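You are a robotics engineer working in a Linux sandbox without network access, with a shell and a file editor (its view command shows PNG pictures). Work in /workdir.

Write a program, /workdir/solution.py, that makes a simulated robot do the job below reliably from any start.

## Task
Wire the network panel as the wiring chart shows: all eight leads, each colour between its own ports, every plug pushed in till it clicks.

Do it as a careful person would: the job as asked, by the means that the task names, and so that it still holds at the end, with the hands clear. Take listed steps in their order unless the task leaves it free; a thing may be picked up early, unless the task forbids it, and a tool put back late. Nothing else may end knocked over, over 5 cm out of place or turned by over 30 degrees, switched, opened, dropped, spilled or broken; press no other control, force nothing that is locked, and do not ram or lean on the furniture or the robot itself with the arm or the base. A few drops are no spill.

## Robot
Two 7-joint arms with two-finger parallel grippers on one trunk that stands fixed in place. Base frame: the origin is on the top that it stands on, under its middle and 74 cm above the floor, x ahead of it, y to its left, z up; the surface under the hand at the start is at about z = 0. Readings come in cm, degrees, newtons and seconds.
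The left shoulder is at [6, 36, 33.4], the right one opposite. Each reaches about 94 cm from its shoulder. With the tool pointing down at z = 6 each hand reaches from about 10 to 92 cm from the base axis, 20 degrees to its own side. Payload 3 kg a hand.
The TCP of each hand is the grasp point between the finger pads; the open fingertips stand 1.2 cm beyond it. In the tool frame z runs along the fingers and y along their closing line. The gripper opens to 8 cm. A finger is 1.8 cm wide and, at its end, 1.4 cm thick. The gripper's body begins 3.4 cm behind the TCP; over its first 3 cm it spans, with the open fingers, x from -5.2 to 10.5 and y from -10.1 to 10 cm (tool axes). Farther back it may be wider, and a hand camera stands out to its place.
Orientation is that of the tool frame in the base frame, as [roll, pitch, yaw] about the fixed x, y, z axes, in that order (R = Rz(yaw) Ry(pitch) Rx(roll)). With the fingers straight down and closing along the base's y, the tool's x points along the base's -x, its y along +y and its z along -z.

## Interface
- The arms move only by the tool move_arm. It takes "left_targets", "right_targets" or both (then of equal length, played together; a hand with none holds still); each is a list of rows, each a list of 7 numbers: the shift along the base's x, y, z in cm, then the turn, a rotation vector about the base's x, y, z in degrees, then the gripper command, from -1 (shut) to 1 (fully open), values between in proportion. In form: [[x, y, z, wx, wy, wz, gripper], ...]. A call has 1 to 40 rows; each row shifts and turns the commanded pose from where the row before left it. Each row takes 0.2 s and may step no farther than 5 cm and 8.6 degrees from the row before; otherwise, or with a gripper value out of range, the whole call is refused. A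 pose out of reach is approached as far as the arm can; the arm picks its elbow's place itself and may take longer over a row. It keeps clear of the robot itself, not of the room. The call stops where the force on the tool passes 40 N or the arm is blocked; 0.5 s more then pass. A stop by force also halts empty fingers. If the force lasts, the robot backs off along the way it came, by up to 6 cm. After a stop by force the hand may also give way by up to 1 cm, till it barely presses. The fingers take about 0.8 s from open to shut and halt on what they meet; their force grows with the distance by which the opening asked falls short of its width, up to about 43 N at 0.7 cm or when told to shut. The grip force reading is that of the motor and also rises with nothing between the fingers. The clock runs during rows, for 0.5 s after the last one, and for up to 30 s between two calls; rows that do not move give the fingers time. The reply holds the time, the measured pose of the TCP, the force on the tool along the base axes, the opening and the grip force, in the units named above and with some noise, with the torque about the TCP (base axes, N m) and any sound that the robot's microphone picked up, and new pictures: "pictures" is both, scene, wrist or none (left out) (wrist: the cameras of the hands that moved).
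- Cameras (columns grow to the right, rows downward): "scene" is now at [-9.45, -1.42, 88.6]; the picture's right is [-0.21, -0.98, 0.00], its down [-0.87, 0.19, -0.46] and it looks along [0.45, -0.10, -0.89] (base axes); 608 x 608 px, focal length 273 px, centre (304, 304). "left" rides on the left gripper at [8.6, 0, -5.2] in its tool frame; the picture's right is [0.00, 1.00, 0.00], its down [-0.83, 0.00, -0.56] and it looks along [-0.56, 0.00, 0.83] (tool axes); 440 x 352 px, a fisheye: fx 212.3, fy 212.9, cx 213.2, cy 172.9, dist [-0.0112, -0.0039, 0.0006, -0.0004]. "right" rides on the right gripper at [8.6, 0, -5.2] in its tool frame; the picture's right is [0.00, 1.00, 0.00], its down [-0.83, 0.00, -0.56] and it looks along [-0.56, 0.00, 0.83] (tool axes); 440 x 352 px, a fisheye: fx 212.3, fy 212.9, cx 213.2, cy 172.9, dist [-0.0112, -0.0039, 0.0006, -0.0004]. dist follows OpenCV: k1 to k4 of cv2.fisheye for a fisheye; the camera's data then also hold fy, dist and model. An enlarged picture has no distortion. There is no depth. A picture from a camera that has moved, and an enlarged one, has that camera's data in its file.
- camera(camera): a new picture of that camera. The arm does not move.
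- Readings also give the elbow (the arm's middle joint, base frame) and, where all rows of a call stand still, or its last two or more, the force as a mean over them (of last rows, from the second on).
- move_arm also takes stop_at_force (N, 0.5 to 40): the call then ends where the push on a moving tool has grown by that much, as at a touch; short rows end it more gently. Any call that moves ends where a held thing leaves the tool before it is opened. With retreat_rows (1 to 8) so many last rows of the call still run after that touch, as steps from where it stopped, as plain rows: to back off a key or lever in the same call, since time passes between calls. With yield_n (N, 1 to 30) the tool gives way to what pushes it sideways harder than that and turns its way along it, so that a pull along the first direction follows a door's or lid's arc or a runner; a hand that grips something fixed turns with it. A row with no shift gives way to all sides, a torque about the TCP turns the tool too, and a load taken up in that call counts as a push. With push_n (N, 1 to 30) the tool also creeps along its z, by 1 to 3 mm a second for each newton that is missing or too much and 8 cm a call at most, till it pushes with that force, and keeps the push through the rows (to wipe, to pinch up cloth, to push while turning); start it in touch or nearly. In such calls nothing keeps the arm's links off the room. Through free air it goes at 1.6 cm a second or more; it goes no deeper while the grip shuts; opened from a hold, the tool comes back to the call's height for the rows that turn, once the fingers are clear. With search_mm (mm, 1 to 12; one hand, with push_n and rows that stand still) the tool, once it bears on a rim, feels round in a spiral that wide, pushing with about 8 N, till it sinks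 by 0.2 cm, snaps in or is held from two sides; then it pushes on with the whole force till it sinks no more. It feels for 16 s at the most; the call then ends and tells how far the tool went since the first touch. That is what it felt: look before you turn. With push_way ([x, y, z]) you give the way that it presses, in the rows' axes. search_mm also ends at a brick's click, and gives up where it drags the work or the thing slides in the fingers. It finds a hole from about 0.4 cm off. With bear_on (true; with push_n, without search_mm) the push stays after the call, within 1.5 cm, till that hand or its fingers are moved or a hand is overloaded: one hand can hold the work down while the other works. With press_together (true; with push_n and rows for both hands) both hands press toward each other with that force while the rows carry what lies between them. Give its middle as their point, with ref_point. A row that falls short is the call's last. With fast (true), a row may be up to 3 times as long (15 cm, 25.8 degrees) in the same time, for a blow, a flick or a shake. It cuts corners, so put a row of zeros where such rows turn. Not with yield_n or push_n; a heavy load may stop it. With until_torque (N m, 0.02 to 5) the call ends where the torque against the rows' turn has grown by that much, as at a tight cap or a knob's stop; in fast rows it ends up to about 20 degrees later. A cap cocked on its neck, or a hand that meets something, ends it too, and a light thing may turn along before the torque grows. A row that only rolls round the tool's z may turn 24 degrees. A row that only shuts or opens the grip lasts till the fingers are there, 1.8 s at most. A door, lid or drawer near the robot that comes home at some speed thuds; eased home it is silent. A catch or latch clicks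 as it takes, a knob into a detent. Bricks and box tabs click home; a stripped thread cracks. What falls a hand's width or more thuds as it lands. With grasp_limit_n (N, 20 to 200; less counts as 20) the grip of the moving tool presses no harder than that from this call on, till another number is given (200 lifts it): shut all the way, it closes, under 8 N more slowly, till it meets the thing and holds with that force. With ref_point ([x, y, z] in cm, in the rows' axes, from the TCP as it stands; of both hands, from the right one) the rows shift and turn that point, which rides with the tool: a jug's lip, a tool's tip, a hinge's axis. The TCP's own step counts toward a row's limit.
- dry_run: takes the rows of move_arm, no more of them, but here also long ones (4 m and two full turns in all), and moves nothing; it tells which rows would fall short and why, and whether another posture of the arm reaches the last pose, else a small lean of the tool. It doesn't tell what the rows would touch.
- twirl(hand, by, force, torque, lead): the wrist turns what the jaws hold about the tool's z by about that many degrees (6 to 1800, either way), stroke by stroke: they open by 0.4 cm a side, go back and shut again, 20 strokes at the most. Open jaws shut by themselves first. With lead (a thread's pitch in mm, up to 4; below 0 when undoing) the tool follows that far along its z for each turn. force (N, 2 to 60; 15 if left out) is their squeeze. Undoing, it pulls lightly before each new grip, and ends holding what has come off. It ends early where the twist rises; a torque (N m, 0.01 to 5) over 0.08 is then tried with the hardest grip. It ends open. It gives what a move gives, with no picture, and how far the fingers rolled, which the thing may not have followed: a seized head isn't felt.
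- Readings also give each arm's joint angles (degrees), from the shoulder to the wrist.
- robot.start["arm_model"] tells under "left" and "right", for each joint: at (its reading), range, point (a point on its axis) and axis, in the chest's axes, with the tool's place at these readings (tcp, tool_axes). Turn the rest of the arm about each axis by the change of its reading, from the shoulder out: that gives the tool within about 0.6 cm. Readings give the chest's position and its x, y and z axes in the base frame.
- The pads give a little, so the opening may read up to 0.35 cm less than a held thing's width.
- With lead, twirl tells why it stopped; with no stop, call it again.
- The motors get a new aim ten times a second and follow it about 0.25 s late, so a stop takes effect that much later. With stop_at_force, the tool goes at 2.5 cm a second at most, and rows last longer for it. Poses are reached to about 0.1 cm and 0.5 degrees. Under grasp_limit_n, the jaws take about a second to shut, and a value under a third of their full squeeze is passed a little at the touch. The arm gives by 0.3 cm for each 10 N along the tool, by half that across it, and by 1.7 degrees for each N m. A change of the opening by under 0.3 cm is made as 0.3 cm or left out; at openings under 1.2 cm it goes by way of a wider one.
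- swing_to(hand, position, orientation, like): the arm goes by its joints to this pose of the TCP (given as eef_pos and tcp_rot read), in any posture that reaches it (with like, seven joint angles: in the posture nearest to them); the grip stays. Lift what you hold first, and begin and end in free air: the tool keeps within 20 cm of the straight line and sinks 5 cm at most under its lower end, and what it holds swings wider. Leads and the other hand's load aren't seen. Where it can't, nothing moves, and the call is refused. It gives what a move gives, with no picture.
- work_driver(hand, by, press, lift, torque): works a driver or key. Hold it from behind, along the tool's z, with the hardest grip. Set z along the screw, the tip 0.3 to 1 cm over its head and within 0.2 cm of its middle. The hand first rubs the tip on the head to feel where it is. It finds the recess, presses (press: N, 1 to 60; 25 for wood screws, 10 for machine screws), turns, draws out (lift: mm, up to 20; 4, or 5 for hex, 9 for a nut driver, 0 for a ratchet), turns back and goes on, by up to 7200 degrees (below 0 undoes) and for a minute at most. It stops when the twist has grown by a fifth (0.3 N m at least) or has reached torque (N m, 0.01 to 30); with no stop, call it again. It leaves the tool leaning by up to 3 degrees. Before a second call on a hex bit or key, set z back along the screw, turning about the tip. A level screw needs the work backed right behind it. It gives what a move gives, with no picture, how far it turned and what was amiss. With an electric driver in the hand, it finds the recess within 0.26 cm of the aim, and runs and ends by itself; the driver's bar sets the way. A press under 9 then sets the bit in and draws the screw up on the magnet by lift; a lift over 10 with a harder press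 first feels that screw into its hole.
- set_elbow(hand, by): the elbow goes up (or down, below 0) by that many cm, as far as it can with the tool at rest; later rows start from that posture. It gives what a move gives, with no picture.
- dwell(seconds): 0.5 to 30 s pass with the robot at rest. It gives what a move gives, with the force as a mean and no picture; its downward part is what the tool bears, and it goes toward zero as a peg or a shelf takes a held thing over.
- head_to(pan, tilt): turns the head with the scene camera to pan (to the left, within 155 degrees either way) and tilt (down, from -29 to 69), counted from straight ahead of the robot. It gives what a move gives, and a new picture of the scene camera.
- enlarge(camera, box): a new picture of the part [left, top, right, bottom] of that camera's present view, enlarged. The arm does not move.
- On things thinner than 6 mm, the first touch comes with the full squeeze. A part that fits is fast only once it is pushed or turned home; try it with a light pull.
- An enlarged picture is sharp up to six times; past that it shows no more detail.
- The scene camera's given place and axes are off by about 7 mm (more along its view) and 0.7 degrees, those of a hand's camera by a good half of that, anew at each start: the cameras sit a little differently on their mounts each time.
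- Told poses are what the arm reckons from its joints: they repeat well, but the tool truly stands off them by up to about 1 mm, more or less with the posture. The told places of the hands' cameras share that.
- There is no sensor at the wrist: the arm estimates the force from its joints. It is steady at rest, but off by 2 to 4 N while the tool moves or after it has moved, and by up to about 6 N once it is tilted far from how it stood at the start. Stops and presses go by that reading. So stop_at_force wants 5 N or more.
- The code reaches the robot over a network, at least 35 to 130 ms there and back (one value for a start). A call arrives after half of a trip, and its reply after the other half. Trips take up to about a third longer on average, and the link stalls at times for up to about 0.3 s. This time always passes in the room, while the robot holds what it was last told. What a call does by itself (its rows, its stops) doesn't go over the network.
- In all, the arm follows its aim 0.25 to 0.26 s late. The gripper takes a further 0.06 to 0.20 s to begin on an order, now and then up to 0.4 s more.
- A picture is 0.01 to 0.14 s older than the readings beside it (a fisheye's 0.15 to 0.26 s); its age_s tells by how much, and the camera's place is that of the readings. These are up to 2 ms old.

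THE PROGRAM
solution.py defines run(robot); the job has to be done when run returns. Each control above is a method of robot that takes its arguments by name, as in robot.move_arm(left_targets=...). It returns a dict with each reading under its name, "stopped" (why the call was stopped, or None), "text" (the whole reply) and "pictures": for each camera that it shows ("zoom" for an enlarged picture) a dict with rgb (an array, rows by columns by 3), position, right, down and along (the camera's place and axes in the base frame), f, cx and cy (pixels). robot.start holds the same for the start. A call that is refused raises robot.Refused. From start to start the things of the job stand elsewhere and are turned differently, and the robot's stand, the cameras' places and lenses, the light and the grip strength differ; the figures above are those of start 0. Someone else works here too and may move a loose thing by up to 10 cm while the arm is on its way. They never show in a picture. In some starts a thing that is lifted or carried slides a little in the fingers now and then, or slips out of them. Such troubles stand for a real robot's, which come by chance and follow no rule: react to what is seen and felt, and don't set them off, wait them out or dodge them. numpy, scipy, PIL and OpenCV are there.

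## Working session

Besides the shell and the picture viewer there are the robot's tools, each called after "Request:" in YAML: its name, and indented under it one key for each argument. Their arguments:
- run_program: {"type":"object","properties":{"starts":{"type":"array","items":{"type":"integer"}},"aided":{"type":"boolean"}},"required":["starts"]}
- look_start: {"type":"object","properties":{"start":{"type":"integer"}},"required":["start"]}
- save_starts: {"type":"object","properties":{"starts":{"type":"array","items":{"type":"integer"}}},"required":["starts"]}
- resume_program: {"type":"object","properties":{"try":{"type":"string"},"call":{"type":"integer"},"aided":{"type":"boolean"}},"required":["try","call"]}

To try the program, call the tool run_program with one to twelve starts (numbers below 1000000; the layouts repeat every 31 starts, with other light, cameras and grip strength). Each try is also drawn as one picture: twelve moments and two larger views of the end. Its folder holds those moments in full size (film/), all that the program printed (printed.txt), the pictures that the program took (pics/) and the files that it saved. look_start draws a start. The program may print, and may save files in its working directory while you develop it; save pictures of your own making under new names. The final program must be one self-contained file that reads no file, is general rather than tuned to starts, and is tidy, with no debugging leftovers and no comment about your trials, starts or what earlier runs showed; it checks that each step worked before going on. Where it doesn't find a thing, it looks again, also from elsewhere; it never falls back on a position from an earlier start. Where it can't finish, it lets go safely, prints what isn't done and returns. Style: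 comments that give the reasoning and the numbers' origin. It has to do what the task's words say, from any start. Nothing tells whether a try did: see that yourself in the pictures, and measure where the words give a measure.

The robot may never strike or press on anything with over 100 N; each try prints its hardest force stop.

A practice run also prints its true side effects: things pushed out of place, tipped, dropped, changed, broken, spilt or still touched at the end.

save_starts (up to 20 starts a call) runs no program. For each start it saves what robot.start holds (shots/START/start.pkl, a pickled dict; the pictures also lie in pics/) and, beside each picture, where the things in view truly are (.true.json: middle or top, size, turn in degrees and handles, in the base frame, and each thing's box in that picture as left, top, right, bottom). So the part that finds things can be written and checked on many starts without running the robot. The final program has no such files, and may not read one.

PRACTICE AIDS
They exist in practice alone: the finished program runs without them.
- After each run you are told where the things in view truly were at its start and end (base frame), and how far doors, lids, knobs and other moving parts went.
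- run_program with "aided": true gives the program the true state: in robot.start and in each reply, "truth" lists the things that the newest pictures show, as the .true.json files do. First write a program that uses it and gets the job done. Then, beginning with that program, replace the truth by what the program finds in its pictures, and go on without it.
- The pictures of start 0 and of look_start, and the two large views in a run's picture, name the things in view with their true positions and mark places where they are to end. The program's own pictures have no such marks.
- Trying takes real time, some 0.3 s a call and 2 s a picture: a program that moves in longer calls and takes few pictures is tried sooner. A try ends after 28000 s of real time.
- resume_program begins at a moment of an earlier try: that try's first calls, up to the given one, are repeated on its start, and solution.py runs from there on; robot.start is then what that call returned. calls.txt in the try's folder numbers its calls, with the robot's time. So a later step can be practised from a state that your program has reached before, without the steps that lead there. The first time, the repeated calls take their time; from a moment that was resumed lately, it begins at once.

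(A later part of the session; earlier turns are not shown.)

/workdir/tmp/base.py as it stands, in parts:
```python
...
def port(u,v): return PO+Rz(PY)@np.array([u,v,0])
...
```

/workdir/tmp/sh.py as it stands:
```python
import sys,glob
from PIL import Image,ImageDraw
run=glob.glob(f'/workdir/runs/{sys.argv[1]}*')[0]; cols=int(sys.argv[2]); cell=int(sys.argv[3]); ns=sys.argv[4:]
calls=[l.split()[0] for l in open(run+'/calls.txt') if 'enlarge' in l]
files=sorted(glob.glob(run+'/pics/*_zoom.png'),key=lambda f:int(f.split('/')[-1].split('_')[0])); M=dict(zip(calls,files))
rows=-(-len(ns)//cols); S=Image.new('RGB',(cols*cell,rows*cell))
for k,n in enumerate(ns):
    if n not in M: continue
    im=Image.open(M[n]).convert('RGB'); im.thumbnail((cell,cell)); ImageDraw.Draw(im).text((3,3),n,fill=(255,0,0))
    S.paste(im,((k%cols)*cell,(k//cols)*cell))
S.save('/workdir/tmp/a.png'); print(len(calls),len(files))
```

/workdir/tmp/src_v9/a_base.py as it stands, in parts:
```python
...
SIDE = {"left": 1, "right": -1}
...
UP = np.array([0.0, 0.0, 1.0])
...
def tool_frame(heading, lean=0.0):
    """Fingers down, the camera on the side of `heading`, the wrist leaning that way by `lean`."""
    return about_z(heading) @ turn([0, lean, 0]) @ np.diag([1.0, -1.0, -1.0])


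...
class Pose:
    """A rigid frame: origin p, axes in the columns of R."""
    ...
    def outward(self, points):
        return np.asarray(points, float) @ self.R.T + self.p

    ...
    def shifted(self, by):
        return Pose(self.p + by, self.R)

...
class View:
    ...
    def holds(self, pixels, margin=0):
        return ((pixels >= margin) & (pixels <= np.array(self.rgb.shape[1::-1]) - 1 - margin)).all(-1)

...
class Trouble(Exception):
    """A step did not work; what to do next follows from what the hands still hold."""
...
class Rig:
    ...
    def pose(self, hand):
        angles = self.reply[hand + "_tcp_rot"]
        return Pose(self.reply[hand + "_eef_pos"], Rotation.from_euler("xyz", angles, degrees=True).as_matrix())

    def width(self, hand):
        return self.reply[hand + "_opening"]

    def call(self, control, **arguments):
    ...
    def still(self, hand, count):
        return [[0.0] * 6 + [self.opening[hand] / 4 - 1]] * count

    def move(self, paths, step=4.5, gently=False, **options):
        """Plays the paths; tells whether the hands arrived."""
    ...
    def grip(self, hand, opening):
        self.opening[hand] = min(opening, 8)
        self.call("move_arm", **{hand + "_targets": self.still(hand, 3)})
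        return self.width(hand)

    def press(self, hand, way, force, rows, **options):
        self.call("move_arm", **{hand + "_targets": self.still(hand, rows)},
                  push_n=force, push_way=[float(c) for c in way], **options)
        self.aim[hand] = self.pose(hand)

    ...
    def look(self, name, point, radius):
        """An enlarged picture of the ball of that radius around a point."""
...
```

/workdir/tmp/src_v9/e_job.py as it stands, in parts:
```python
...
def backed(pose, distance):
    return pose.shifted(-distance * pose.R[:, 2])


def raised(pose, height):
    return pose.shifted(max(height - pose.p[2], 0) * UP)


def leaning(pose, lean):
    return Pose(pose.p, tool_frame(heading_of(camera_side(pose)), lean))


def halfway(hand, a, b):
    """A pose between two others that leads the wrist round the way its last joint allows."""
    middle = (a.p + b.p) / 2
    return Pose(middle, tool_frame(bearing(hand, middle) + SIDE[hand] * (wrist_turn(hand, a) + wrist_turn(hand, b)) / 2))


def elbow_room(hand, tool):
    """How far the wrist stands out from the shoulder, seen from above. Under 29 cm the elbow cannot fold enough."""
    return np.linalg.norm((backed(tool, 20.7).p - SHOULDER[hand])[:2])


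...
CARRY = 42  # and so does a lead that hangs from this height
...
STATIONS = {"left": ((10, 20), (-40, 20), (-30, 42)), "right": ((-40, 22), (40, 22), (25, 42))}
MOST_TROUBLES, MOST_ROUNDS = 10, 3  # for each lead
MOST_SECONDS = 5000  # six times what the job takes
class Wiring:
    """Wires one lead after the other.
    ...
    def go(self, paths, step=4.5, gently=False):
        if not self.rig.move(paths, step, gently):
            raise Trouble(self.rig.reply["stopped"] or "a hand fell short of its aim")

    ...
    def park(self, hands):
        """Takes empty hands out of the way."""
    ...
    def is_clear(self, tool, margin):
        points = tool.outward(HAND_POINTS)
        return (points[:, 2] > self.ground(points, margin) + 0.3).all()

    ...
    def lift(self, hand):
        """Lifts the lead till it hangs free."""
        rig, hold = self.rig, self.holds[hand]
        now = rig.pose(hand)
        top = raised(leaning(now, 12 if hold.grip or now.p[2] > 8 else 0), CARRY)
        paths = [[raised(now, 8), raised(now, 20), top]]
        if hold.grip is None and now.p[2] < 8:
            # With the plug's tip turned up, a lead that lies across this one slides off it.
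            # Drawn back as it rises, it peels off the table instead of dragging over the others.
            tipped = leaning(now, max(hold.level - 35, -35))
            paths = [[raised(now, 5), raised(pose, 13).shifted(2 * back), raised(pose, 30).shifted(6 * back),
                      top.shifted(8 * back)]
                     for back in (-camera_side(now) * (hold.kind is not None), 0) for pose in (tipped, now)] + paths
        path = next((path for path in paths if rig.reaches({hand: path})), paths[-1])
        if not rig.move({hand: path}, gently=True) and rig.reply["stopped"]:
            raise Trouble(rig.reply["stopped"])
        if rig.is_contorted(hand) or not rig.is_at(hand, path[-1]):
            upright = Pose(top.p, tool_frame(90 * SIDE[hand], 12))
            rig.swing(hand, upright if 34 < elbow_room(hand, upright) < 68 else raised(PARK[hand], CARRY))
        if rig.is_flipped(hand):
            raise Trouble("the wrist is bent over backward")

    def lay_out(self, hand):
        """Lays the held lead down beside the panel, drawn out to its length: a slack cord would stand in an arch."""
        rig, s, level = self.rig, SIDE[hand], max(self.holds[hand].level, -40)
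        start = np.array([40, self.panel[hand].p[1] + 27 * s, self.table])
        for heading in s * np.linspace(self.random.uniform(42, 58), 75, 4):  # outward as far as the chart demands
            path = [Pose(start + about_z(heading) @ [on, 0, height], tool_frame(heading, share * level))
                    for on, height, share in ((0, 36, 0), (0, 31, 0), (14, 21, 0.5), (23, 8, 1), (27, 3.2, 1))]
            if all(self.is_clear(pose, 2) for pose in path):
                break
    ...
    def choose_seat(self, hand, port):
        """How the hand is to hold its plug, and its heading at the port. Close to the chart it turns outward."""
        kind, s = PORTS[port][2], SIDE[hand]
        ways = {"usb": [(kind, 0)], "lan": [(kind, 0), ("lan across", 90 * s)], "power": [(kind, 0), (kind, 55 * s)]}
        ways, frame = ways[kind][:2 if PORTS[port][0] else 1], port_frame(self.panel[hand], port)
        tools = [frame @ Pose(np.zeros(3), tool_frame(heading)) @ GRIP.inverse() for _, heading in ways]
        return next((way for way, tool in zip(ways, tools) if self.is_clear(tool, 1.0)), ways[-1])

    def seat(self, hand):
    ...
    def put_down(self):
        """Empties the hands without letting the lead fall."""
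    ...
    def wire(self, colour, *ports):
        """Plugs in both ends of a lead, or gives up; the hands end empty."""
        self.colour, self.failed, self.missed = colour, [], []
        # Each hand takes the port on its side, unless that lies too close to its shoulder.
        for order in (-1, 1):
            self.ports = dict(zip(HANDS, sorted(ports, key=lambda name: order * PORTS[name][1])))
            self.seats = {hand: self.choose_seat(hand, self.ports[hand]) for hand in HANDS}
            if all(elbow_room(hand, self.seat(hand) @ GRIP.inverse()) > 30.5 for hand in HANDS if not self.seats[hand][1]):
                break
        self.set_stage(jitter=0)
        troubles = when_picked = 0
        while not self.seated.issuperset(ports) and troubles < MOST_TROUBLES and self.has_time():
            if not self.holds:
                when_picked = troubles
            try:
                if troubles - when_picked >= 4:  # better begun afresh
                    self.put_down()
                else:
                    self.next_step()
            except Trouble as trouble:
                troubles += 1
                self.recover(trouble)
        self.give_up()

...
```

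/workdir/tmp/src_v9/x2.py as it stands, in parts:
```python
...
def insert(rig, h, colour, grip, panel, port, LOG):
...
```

```bash
cd /workdir && cat > tmp/ed.py <<'E'
def edit(f, pairs):
    s=open('/workdir/src/'+f).read()
    for old,new in pairs:
        assert s.count(old)==1,(f,s.count(old),old)
        s=s.replace(old,new)
    open('/workdir/src/'+f,'w').write(s)
E
python - <<'E'
import sys; sys.path.insert(0,'/workdir/tmp')
from ed import edit
edit('a_base.py',[
('''    def press(self, hand, way''','''    def rattle(self, hand):
        """Jerks the hand up and down: 7 cm in a row's 0.2 s is about as hard as gravity pulls."""
        rows = [[0, 0, way * 7, 0, 0, 0, self.opening[hand] / 4 - 1] for way in (1, -1) * 4]
        if self.call("move_arm", **{hand + "_targets": rows + self.still(hand, 3)}, fast=True)["stopped"]:
            self.aim[hand] = self.pose(hand)
            raise Trouble(self.reply["stopped"])

    def press(self, hand, way''')])
edit('e_job.py',[
('''        now = rig.pose(hand)
        top = raised(leaning(now, 12 if hold.grip or now.p[2] > 8 else 0), CARRY)
''','''        now = rig.pose(hand)
        off_table = hold.grip is None and now.p[2] < 8
        top = raised(leaning(now, 0 if off_table else 12), CARRY)
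'''),
('''        if hold.grip is None and now.p[2] < 8:
''','''        if off_table:
'''),
('''            raise Trouble("the wrist is bent over backward")
''','''            raise Trouble("the wrist is bent over backward")
        if off_table:
            self.shed(hand)

    def shed(self, hand):
        """Shakes off any lead that lay twisted round the held one, 16 cm beside the panel so that it lands on the table."""
        aside = Pose([45, self.panel[hand].p[1] + 42 * SIDE[hand], CARRY], tool_frame(90 * SIDE[hand], 12))
        self.go({hand: [halfway(hand, self.rig.aim[hand], aside), aside]}, gently=True)
        self.rig.rattle(hand)
'''),
('''        """How the hand is to hold its plug, and its heading at the port. Close to the chart it turns outward."""
''','''        """How the hand is to hold its plug, and its heading at the port.

        It turns outward close to the chart, and where its wrist would stand beyond the arm's reach of 80 cm."""
'''),
('''        return next((way for way, tool in zip(ways, tools) if self.is_clear(tool, 1.0)), ways[-1])
''','''        fitting = (way for way, tool in zip(ways, tools) if self.is_clear(tool, 1.0) and elbow_room(hand, tool) < 78.5)
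        return next(fitting, ways[-1])
''')])
E
cat > src/x7.py <<'E'


EXTRA = False
_survey = Wiring.survey
def survey(self):
    global CHART
    _survey(self)
    CHART = CHART[-1:] if self.panel['left'].p[1] < -15 else CHART[2:3]
Wiring.survey = survey
def let_go(self, hand):
    rig = self.rig; p = rig.pose(hand).p
    def see(): 
        if self.ports[hand] == 'MODEM LAN': rig.look('scene', p + 3 * UP, 13); rig.look(hand, p, 9); P('see', rig.pose(hand).p.round(1), rig.width(hand), rig.reply[hand + '_ft_force'], [t['centre'] for t in (rig.reply['truth']['things'] if isinstance(rig.reply['truth'], dict) else rig.reply['truth']) if t['name'] == 'yellow network plug'])
    see(); rig.grip(hand, self.holds.pop(hand).width + 0.7); see()
    rig.move({hand: [rig.pose(hand).shifted(2.8 * UP)]}); see()
    if self.ports[hand] == 'MODEM LAN':
        for k in range(3): rig.move({hand: [backed(rig.aim[hand], 3)]}); see()
    self.park([hand])
Wiring.let_go = let_go
MOST_ROUNDS = 1; MOST_TROUBLES = 3
E
./mk src/x7.py
```

```text
(no output)
```

Request:
run_program:
  starts: [24,28]
  aided: true

```text
start 24: the program ran to its end; ended at 178 s after 114 calls; force stops 0; side effects: none; picture: runs/059_start24/film.png
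truly, at the start (base frame, cm): yellow network lead middle [42.8, 3.5, 0.2]; yellow network plug middle [30.3, 2.6, 0.7], turned -86.0 degrees; yellow network plug middle [55.1, 4.4, 0.7], turned -86.0 degrees; white usb lead middle [46.3, 7.3, 0.2]; white usb plug middle [34.3, 6.2, 0.5], turned -81.0 degrees; white usb plug middle [58.4, 9.8, 0.5], turned -81.0 degrees; black power lead middle [35.2, 10.5, 0.2]; black power plug middle [47.4, 10.8, 0.6], turned -89.0 degrees; black power lead middle [25.6, 19.1, 0.2]; black power plug middle [13.5, 21.1, 0.6], turned -100.0 degrees; black power plug middle [37.6, 16.9, 0.6], turned -100.0 degrees; blue network lead middle [35.4, -48.6, 0.2]; blue network plug middle [23.0, -48.5, 0.7], turned -90.0 degrees; blue network plug middle [47.7, -48.7, 0.7], turned -90.0 degrees; green network lead middle [40.9, -53.4, 0.2]; green network plug middle [28.6, -54.3, 0.7], turned -86.0 degrees
truly, at the end (base frame, cm): yellow network lead middle [42.8, 3.5, 0.2]; yellow network plug middle [30.3, 2.6, 0.7], turned -86.0 degrees; yellow network plug middle [55.1, 4.4, 0.7], turned -86.0 degrees; white usb lead middle [46.3, 7.3, 0.2]; white usb plug middle [34.3, 6.2, 0.5], turned -81.0 degrees; white usb plug middle [58.4, 9.8, 0.5], turned -81.0 degrees; black power lead middle [38.5, -32.8, 9.7]; black power plug middle [41.1, -37.3, 4.7], turned 118.0 degrees; black power plug middle [41.7, -30.0, 4.7], turned -105.0 degrees; black power lead middle [25.6, 19.1, 0.2]; black power plug middle [13.5, 21.1, 0.6], turned -100.0 degrees; black power plug middle [37.6, 16.9, 0.6], turned -100.0 degrees; blue network lead middle [35.4, -48.6, 0.2]; blue network plug middle [23.0, -48.5, 0.7], turned -90.0 degrees; blue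 network plug middle [47.7, -48.7, 0.7], turned -90.0 degrees; green network lead middle [40.9, -53.4, 0.2]
black lead: the plug sits badly in the fingers
not plugged in: MODEM LAN, MODEM POWER, SUPPLY A, SUPPLY B, SUPPLY C, DOORBELL LAN, THERMOSTAT USB, ROUTER USB, ROUTER WAN, ROUTER POWER, ROUTER LAN 1, ROUTER LAN 2, LOCK HUB POWER, LOCK HUB LAN

start 28: the program ran to its end; ended at 159 s after 111 calls; force stops 0; side effects: none; picture: runs/059_start28/film.png
truly, at the start (base frame, cm): yellow network lead middle [33.9, 23.4, 0.4]; yellow network plug middle [21.6, 22.5, 0.7], turned -82.0 degrees; yellow network plug middle [46.0, 22.2, 0.7], turned -101.0 degrees; white usb lead middle [41.6, 25.8, 0.4]; white usb plug middle [30.0, 26.5, 0.6], turned -94.0 degrees; white usb plug middle [53.3, 25.1, 0.5], turned -94.0 degrees; black power lead middle [38.5, 30.9, 0.2]; black power plug middle [26.2, 30.7, 0.6], turned -89.0 degrees; black power plug middle [50.7, 31.1, 0.6], turned -89.0 degrees; black power lead middle [45.7, 36.8, 0.2]; black power plug middle [34.0, 33.2, 0.6], turned -73.0 degrees; black power plug middle [57.4, 40.2, 0.6], turned -73.0 degrees; blue network lead middle [26.8, -24.0, 0.3]; blue network plug middle [14.5, -22.7, 0.7], turned -96.0 degrees; blue network plug middle [39.1, -25.3, 0.7], turned -96.0 degrees; green network lead middle [43.5, -31.3, 0.2]
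truly, at the end (base frame, cm): yellow network lead middle [33.0, 7.9, 9.4]; yellow network plug middle [28.5, 1.6, 4.6], turned 90.0 degrees; yellow network plug middle [39.7, 14.7, 4.5], turned -90.0 degrees; white usb lead middle [38.7, 18.2, 2.7]; white usb plug middle [32.5, 24.6, 0.9], turned -168.0 degrees; white usb plug middle [48.2, 22.2, 0.7], turned -46.0 degrees; black power lead middle [38.5, 30.9, 0.2]; black power plug middle [26.2, 30.7, 0.6], turned -89.0 degrees; black power plug middle [50.7, 31.1, 0.6], turned -89.0 degrees; black power lead middle [45.7, 36.8, 0.2]; black power plug middle [34.0, 33.2, 0.6], turned -73.0 degrees; black power plug middle [57.4, 40.2, 0.6], turned -73.0 degrees; blue network lead middle [26.8, -24.0, 0.3]; blue network plug middle [14.5, -22.7, 0.7], turned -96.0 degrees; blue network plug middle [39.1, -25.3, 0.7], turned -96.0 degrees; green network lead middle [43.5, -31.3, 0.2]
not plugged in: MODEM POWER, SUPPLY A, SUPPLY B, SUPPLY C, SUPPLY D, DOORBELL POWER, DOORBELL LAN, THERMOSTAT USB, ROUTER USB, ROUTER POWER, ROUTER LAN 1, ROUTER LAN 2, LOCK HUB POWER, LOCK HUB LAN
```

```bash
cd /workdir; cut -c1-220 runs/059_start24/dev.txt; cut -c1-220 runs/059_start28/dev.txt
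```

```text
[19s c12]   text: left hand out of reach, approached as far as the arm can: row 5 (row 5: the arm is stretched; short by 0.5 cm and 1.0 degrees)
[19s c12] short calibrate left [ 42.2 -33.2  14.4] [-0.2  0.4  0.1] [-0. -1. -0.] [  47   75   42   31  -29   88 -119] [  -3  -20  -18  141   -7   59 -106]
[20s c14]   text: left hand out of reach, approached as far as the arm can: row 1 (row 1: the arm is stretched; short by 1.1 cm and 0.0 degrees)
[20s c14] short park left [46. 52. 32.] [ -3.7 -84.7 -15.5] [-10.  11. -95.] [  49   74   35   29  -22   89 -121] [  -3  -20  -18  141   -7   59 -106]
[21s c15]   text: left hand out of reach, approached as far as the arm can: row 1 (row 1: the arm is stretched; short by 1.2 cm and 0.0 degrees)
[21s c15] short park left [ 42.3 -32.7  30. ] [ -0.1   0.2 -10.2] [-0. -0.  0.] [  52   69   23   30  -10   91 -123] [  -3  -20  -18  141   -7   59 -106]
[25s c16] swing left [  52   69   23   30  -10   91 -123] [  -8  -20  -13  141   -5   58 -108]
[44s c28] swing right [ 39 -35 -55 139 -31  66 -87] [ -12  -20  -10  141   -4   58 -108]
[44s c30] chart [25.5 -1.9 -3.4] -5.6 2.4
[44s c30] == SUPPLY D left power 55
[44s c30] == DOORBELL POWER right power 0
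[57s c38]  gripped left power lean 0 skew 0 [47.4 10.8  1.6] moved [-0.1  0. ] 1.05 [(0.92, 0.0)]
[81s c50]  hang right [ 0.1 -0.3 16. ] ax[-2.  1.] hd-9 [(1, 0.75, 0.8, 0.06)] [0.75]
[81s c51]  plan c0.4 hd-126 roll-16 gap11  
[89s c54]   shut 1.1
[91s c56]   grip right [ 0.33 -0.09 -1.85] 0.84
[106s c67]  hang left [-1.2  0.8  6.7] ax[-7. -5.] hd-3 [(1, 0.77, 0.81, 0.04)] [0.77]
[106s c68]  plan c0.2 hd89 roll12 gap10  
[113s c71]   shut 1.1
[116s c73]   grip left [ 0.77  0.17 -2.05] 0.81
black lead: the plug sits badly in the fingers
[117s c76]  holds {'right': ('power', True), 'left': ('power', False)}
[132s c87]  hang left [-0.9  0.4  6.6] ax[-7. -6.] hd-16 [(1, 0.85, 0.81, 0.07)] [0.85]
[132s c88]  plan c0.8 hd126 roll16 gap7  
[140s c91]   shut 1.1
[142s c93]   grip left [ 0.11  0.15 -1.89] 0.79
[144s c94] elbow left [ 71 -28 -54 152  -6  39 -66] [ 34 -18 -16 151  22  42 -87] [ 0.01  0.08 -0.03] clock: 144.4
[144s c95] joints stage right [ 34 -18 -16] [23  3 21]
[150s c96] joints port right [54 30  3] [ 10  12 -12]
[150s c97]   grip right [ 0.31 -0.06 -1.84] 0.83
[150s c98]   port [-0.16 -0.05]
[154s c100]    press 20  off [0.22 0.01] depth 0.5 [ 0.1  0.2 -0.1] 
[156s c101]    press 28  off [0.2  0.02] depth 0.9 [ 0.   0.4 -0.1] SNAP
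[166s c105] joints port left [42 51 20] [-19 -20  -3]
[166s c106]   grip left [ 0.15  0.12 -1.92] 0.78
[166s c107]   port [-0.01  0.04]
[170s c109]    press 20  off [-0.11 -0.  ] depth 0.98 [0.3 0.1 0.1] SNAP
[178s c114]  panel [-0.01 -0.  ] -0.0 chart [25.5 -1.9]
not plugged in: MODEM LAN, MODEM POWER, SUPPLY A, SUPPLY B, SUPPLY C, DOORBELL LAN, THERMOSTAT USB, ROUTER USB, ROUTER WAN, ROUTER POWER, ROUTER LAN 1, ROUTER LAN 2, LOCK HUB POWER, LOCK HUB LAN
[178s c114] wall 401 {'move_arm': 302, 'enlarge': 59, 'swing_to': 6, 'dry_run': 7, 'dwell': 12, 'set_elbow': 5}
[40s c27] chart [22.8 -1.3 -3.3] 0.1 4.1
[40s c27] == MODEM LAN left lan across 90
[40s c27] == ROUTER WAN right lan 0
[53s c38]  gripped left lan lean 0 skew 0 [45.6 22.5  1.6] moved [0.3 0. ] 1.42 [(0.98, 0.05)]
[80s c50]  hang right [ 0.2  0.5 16.4] ax[-1.  5.] hd-92 [(6, 0.68, 0.86, 0.06)] [0.46, 0.46, 0.56, 0.68, 0.66, 0.32]
[80s c51]  plan c0.5 hd-91 roll-16 gap13  
[86s c54]   shut 1.45
[88s c56]   grip right [-0.11 -0.   -1.92] 0.86
[108s c68]  hang left [-0.3  0.5  6.1] ax[-10.  -4.] hd-156 [(6, 0.54, 0.87, 0.05)] [0.53, 0.33, 0.42, 0.42, 0.53, 0.54]
[108s c69]  plan c0.2 hd114 roll12 gap6  
[116s c72]   shut 1.25
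[120s c74]   grip left [ 0.03 -0.03 -1.87] 0.8
[123s c75] elbow left [ 67 -71 -74 148 -50  72 -58] [  25  -24  -36  152    8   51 -103] [ 0.03 -0.   -0.03] clock: 122.9
[124s c76] elbow right [ 29  29  30  99  -3  39 -34] [ 38  27  20  99   5  39 -39] [ 0.03 -0.01  0.05] clock: 124.0
[124s c77] joints stage right [ 26 -24 -36] [38 27 20]
[129s c78] joints port right [ 43 -11 -19] [40 17 11]
[129s c79]   grip right [-0.15  0.01 -1.93] 0.87
[129s c80]   port [ 0.03 -0.02]
[133s c82]    press 20  off [0.01 0.04] depth 1.22 [ 0.  -0.1  0.2] SNAP
[143s c86] joints port left [ 50   4 -21] [ -9 -20 -12]
[143s c87]   grip left [ 0.25 -0.03 -1.84] 0.83
[143s c88]   port [ 0.02 -0.12]
[147s c90]    press 20  off [ 0.09 -0.02] depth 1.06 [ 0.3  0.2 -0. ] 
[149s c91]    press 28  off [0.08 0.01] depth 1.25 [0.4 0.1 0.1] SNAP
[149s c93] see [39.7 15.   5.2] 1.25 [-0.4, -1.0, 28.2] [[28.5, 1.6, 4.6], [39.7, 14.7, 4.5]]
[151s c96] see [39.7 15.   5.2] 1.95 [1.7, -1.6, 3.1] [[28.5, 1.6, 4.6], [39.7, 14.7, 4.5]]
[152s c99] see [39.7 15.   7.2] 1.95 [2.0, -0.8, 1.0] [[28.5, 1.6, 4.6], [39.7, 14.7, 4.5]]
[154s c102] see [39.6 16.6  9.8] 1.95 [0.6, -1.4, 2.2] [[28.5, 1.6, 4.6], [39.7, 14.7, 4.5]]
[155s c105] see [39.7 18.2 12.3] 1.95 [1.7, -1.5, 1.5] [[28.5, 1.6, 4.6], [39.7, 14.7, 4.5]]
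[156s c108] see [39.6 19.8 14.8] 1.95 [2.9, -1.1, 2.7] [[28.5, 1.6, 4.6], [39.7, 14.7, 4.5]]
[159s c111]  panel [ 0.02 -0.03] -0.0 chart [22.8 -1.4]
not plugged in: MODEM POWER, SUPPLY A, SUPPLY B, SUPPLY C, SUPPLY D, DOORBELL POWER, DOORBELL LAN, THERMOSTAT USB, ROUTER USB, ROUTER POWER, ROUTER LAN 1, ROUTER LAN 2, LOCK HUB POWER, LOCK HUB LAN
[159s c111] wall 390 {'move_arm': 282, 'enlarge': 65, 'dry_run': 9, 'dwell': 11, 'set_elbow': 13}
```

```bash
cd /workdir && python tmp/sh.py 059_start28 6 320 92 95 98 101 104 107 93 96 99 102 105 108 | tail -1
```

```text
43 43
```

View /workdir/tmp/a.png

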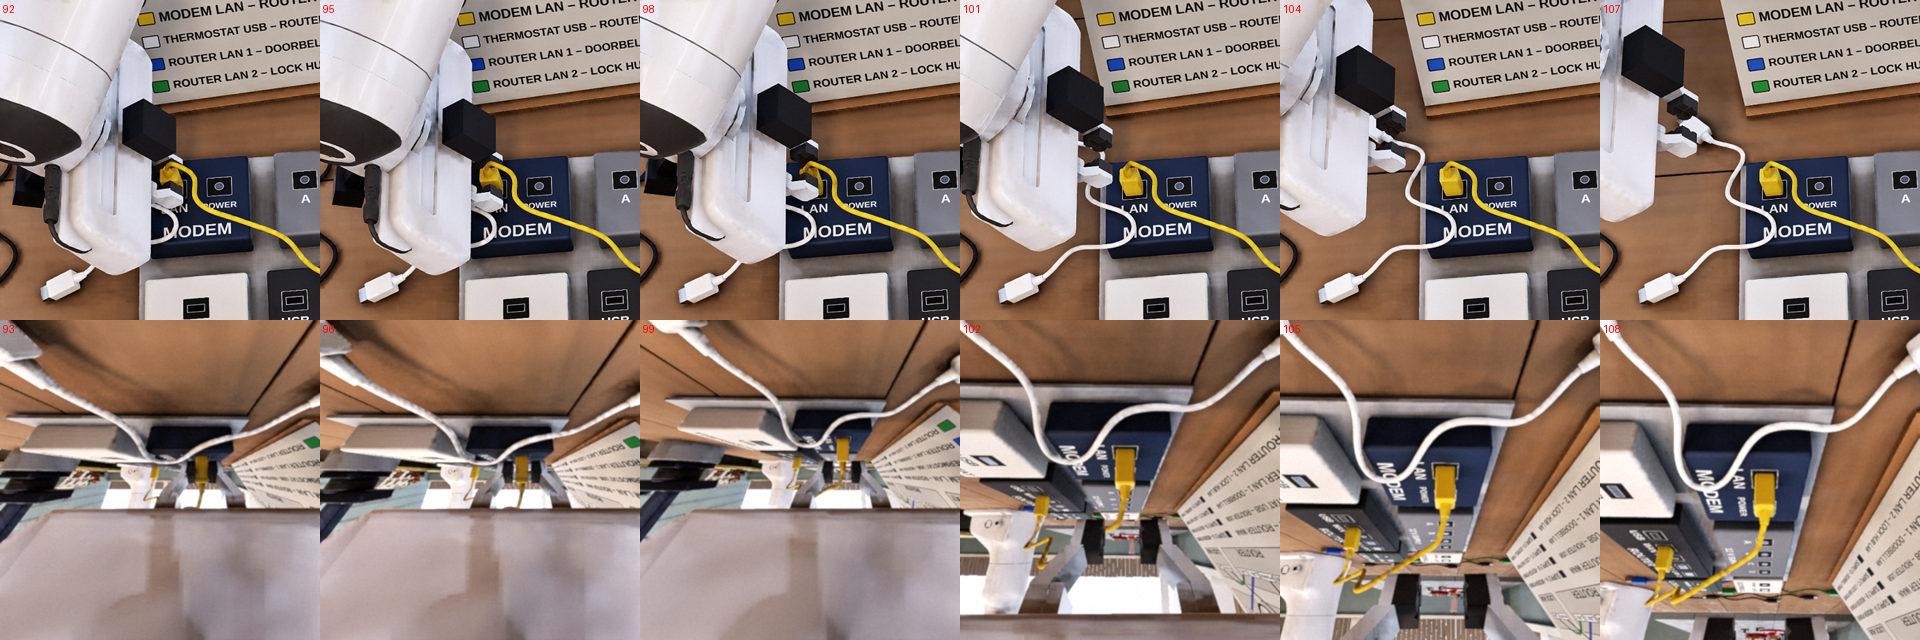

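```bash
cd /workdir && python - <<'E'
import sys; sys.path.insert(0,'/workdir/tmp')
from ed import edit
edit('e_job.py',[
('''MOST_TROUBLES, MOST_ROUNDS = 10, 3''','''MOST_TROUBLES, MOST_ROUNDS = 10, 4'''),
('''        troubles = when_picked = 0
        while''','''        troubles = when_picked = 0
        # A plug that has come out would do so again from the same grip; laid down and picked anew, the lead changes ends.
        afresh = bool(self.seated.intersection(ports))
        while'''),
('''                if troubles - when_picked >= 4:  # better begun afresh
                    self.put_down()
''','''                if self.holds and (afresh or troubles - when_picked >= 4):
                    afresh = False
                    self.put_down()
''')])
E
./mk final && rm -rf tmp/src_v10 && cp -r src tmp/src_v10 && cp solution.py tmp/final_v10.py && diff tmp/final_v9.py solution.py
```

```text
266a267,273
>     def rattle(self, hand):
>         """Jerks the hand up and down: 7 cm in a row's 0.2 s is about as hard as gravity pulls."""
>         rows = [[0, 0, way * 7, 0, 0, 0, self.opening[hand] / 4 - 1] for way in (1, -1) * 4]
>         if self.call("move_arm", **{hand + "_targets": rows + self.still(hand, 3)}, fast=True)["stopped"]:
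>             self.aim[hand] = self.pose(hand)
>             raise Trouble(self.reply["stopped"])
> 
940c947
< MOST_TROUBLES, MOST_ROUNDS = 10, 3  # for each lead
---
> MOST_TROUBLES, MOST_ROUNDS = 10, 4  # for each lead
1207c1214,1215
<         top = raised(leaning(now, 12 if hold.grip or now.p[2] > 8 else 0), CARRY)
---
>         off_table = hold.grip is None and now.p[2] < 8
>         top = raised(leaning(now, 0 if off_table else 12), CARRY)
1209c1217
<         if hold.grip is None and now.p[2] < 8:
---
>         if off_table:
1223a1232,1239
>         if off_table:
>             self.shed(hand)
> 
>     def shed(self, hand):
>         """Shakes off any lead that lay twisted round the held one, 16 cm beside the panel so that it lands on the table."""
>         aside = Pose([45, self.panel[hand].p[1] + 42 * SIDE[hand], CARRY], tool_frame(90 * SIDE[hand], 12))
>         self.go({hand: [halfway(hand, self.rig.aim[hand], aside), aside]}, gently=True)
>         self.rig.rattle(hand)
1416c1432,1434
<         """How the hand is to hold its plug, and its heading at the port. Close to the chart it turns outward."""
---
>         """How the hand is to hold its plug, and its heading at the port.
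> 
>         It turns outward close to the chart, and where its wrist would stand beyond the arm's reach of 80 cm."""
1421c1439,1440
<         return next((way for way, tool in zip(ways, tools) if self.is_clear(tool, 1.0)), ways[-1])
---
>         fitting = (way for way, tool in zip(ways, tools) if self.is_clear(tool, 1.0) and elbow_room(hand, tool) < 78.5)
>         return next(fitting, ways[-1])
1606a1626,1627
>         # A plug that has come out would do so again from the same grip; laid down and picked anew, the lead changes ends.
>         afresh = bool(self.seated.intersection(ports))
1611c1632,1633
<                 if troubles - when_picked >= 4:  # better begun afresh
---
>                 if self.holds and (afresh or troubles - when_picked >= 4):
>                     afresh = False
```

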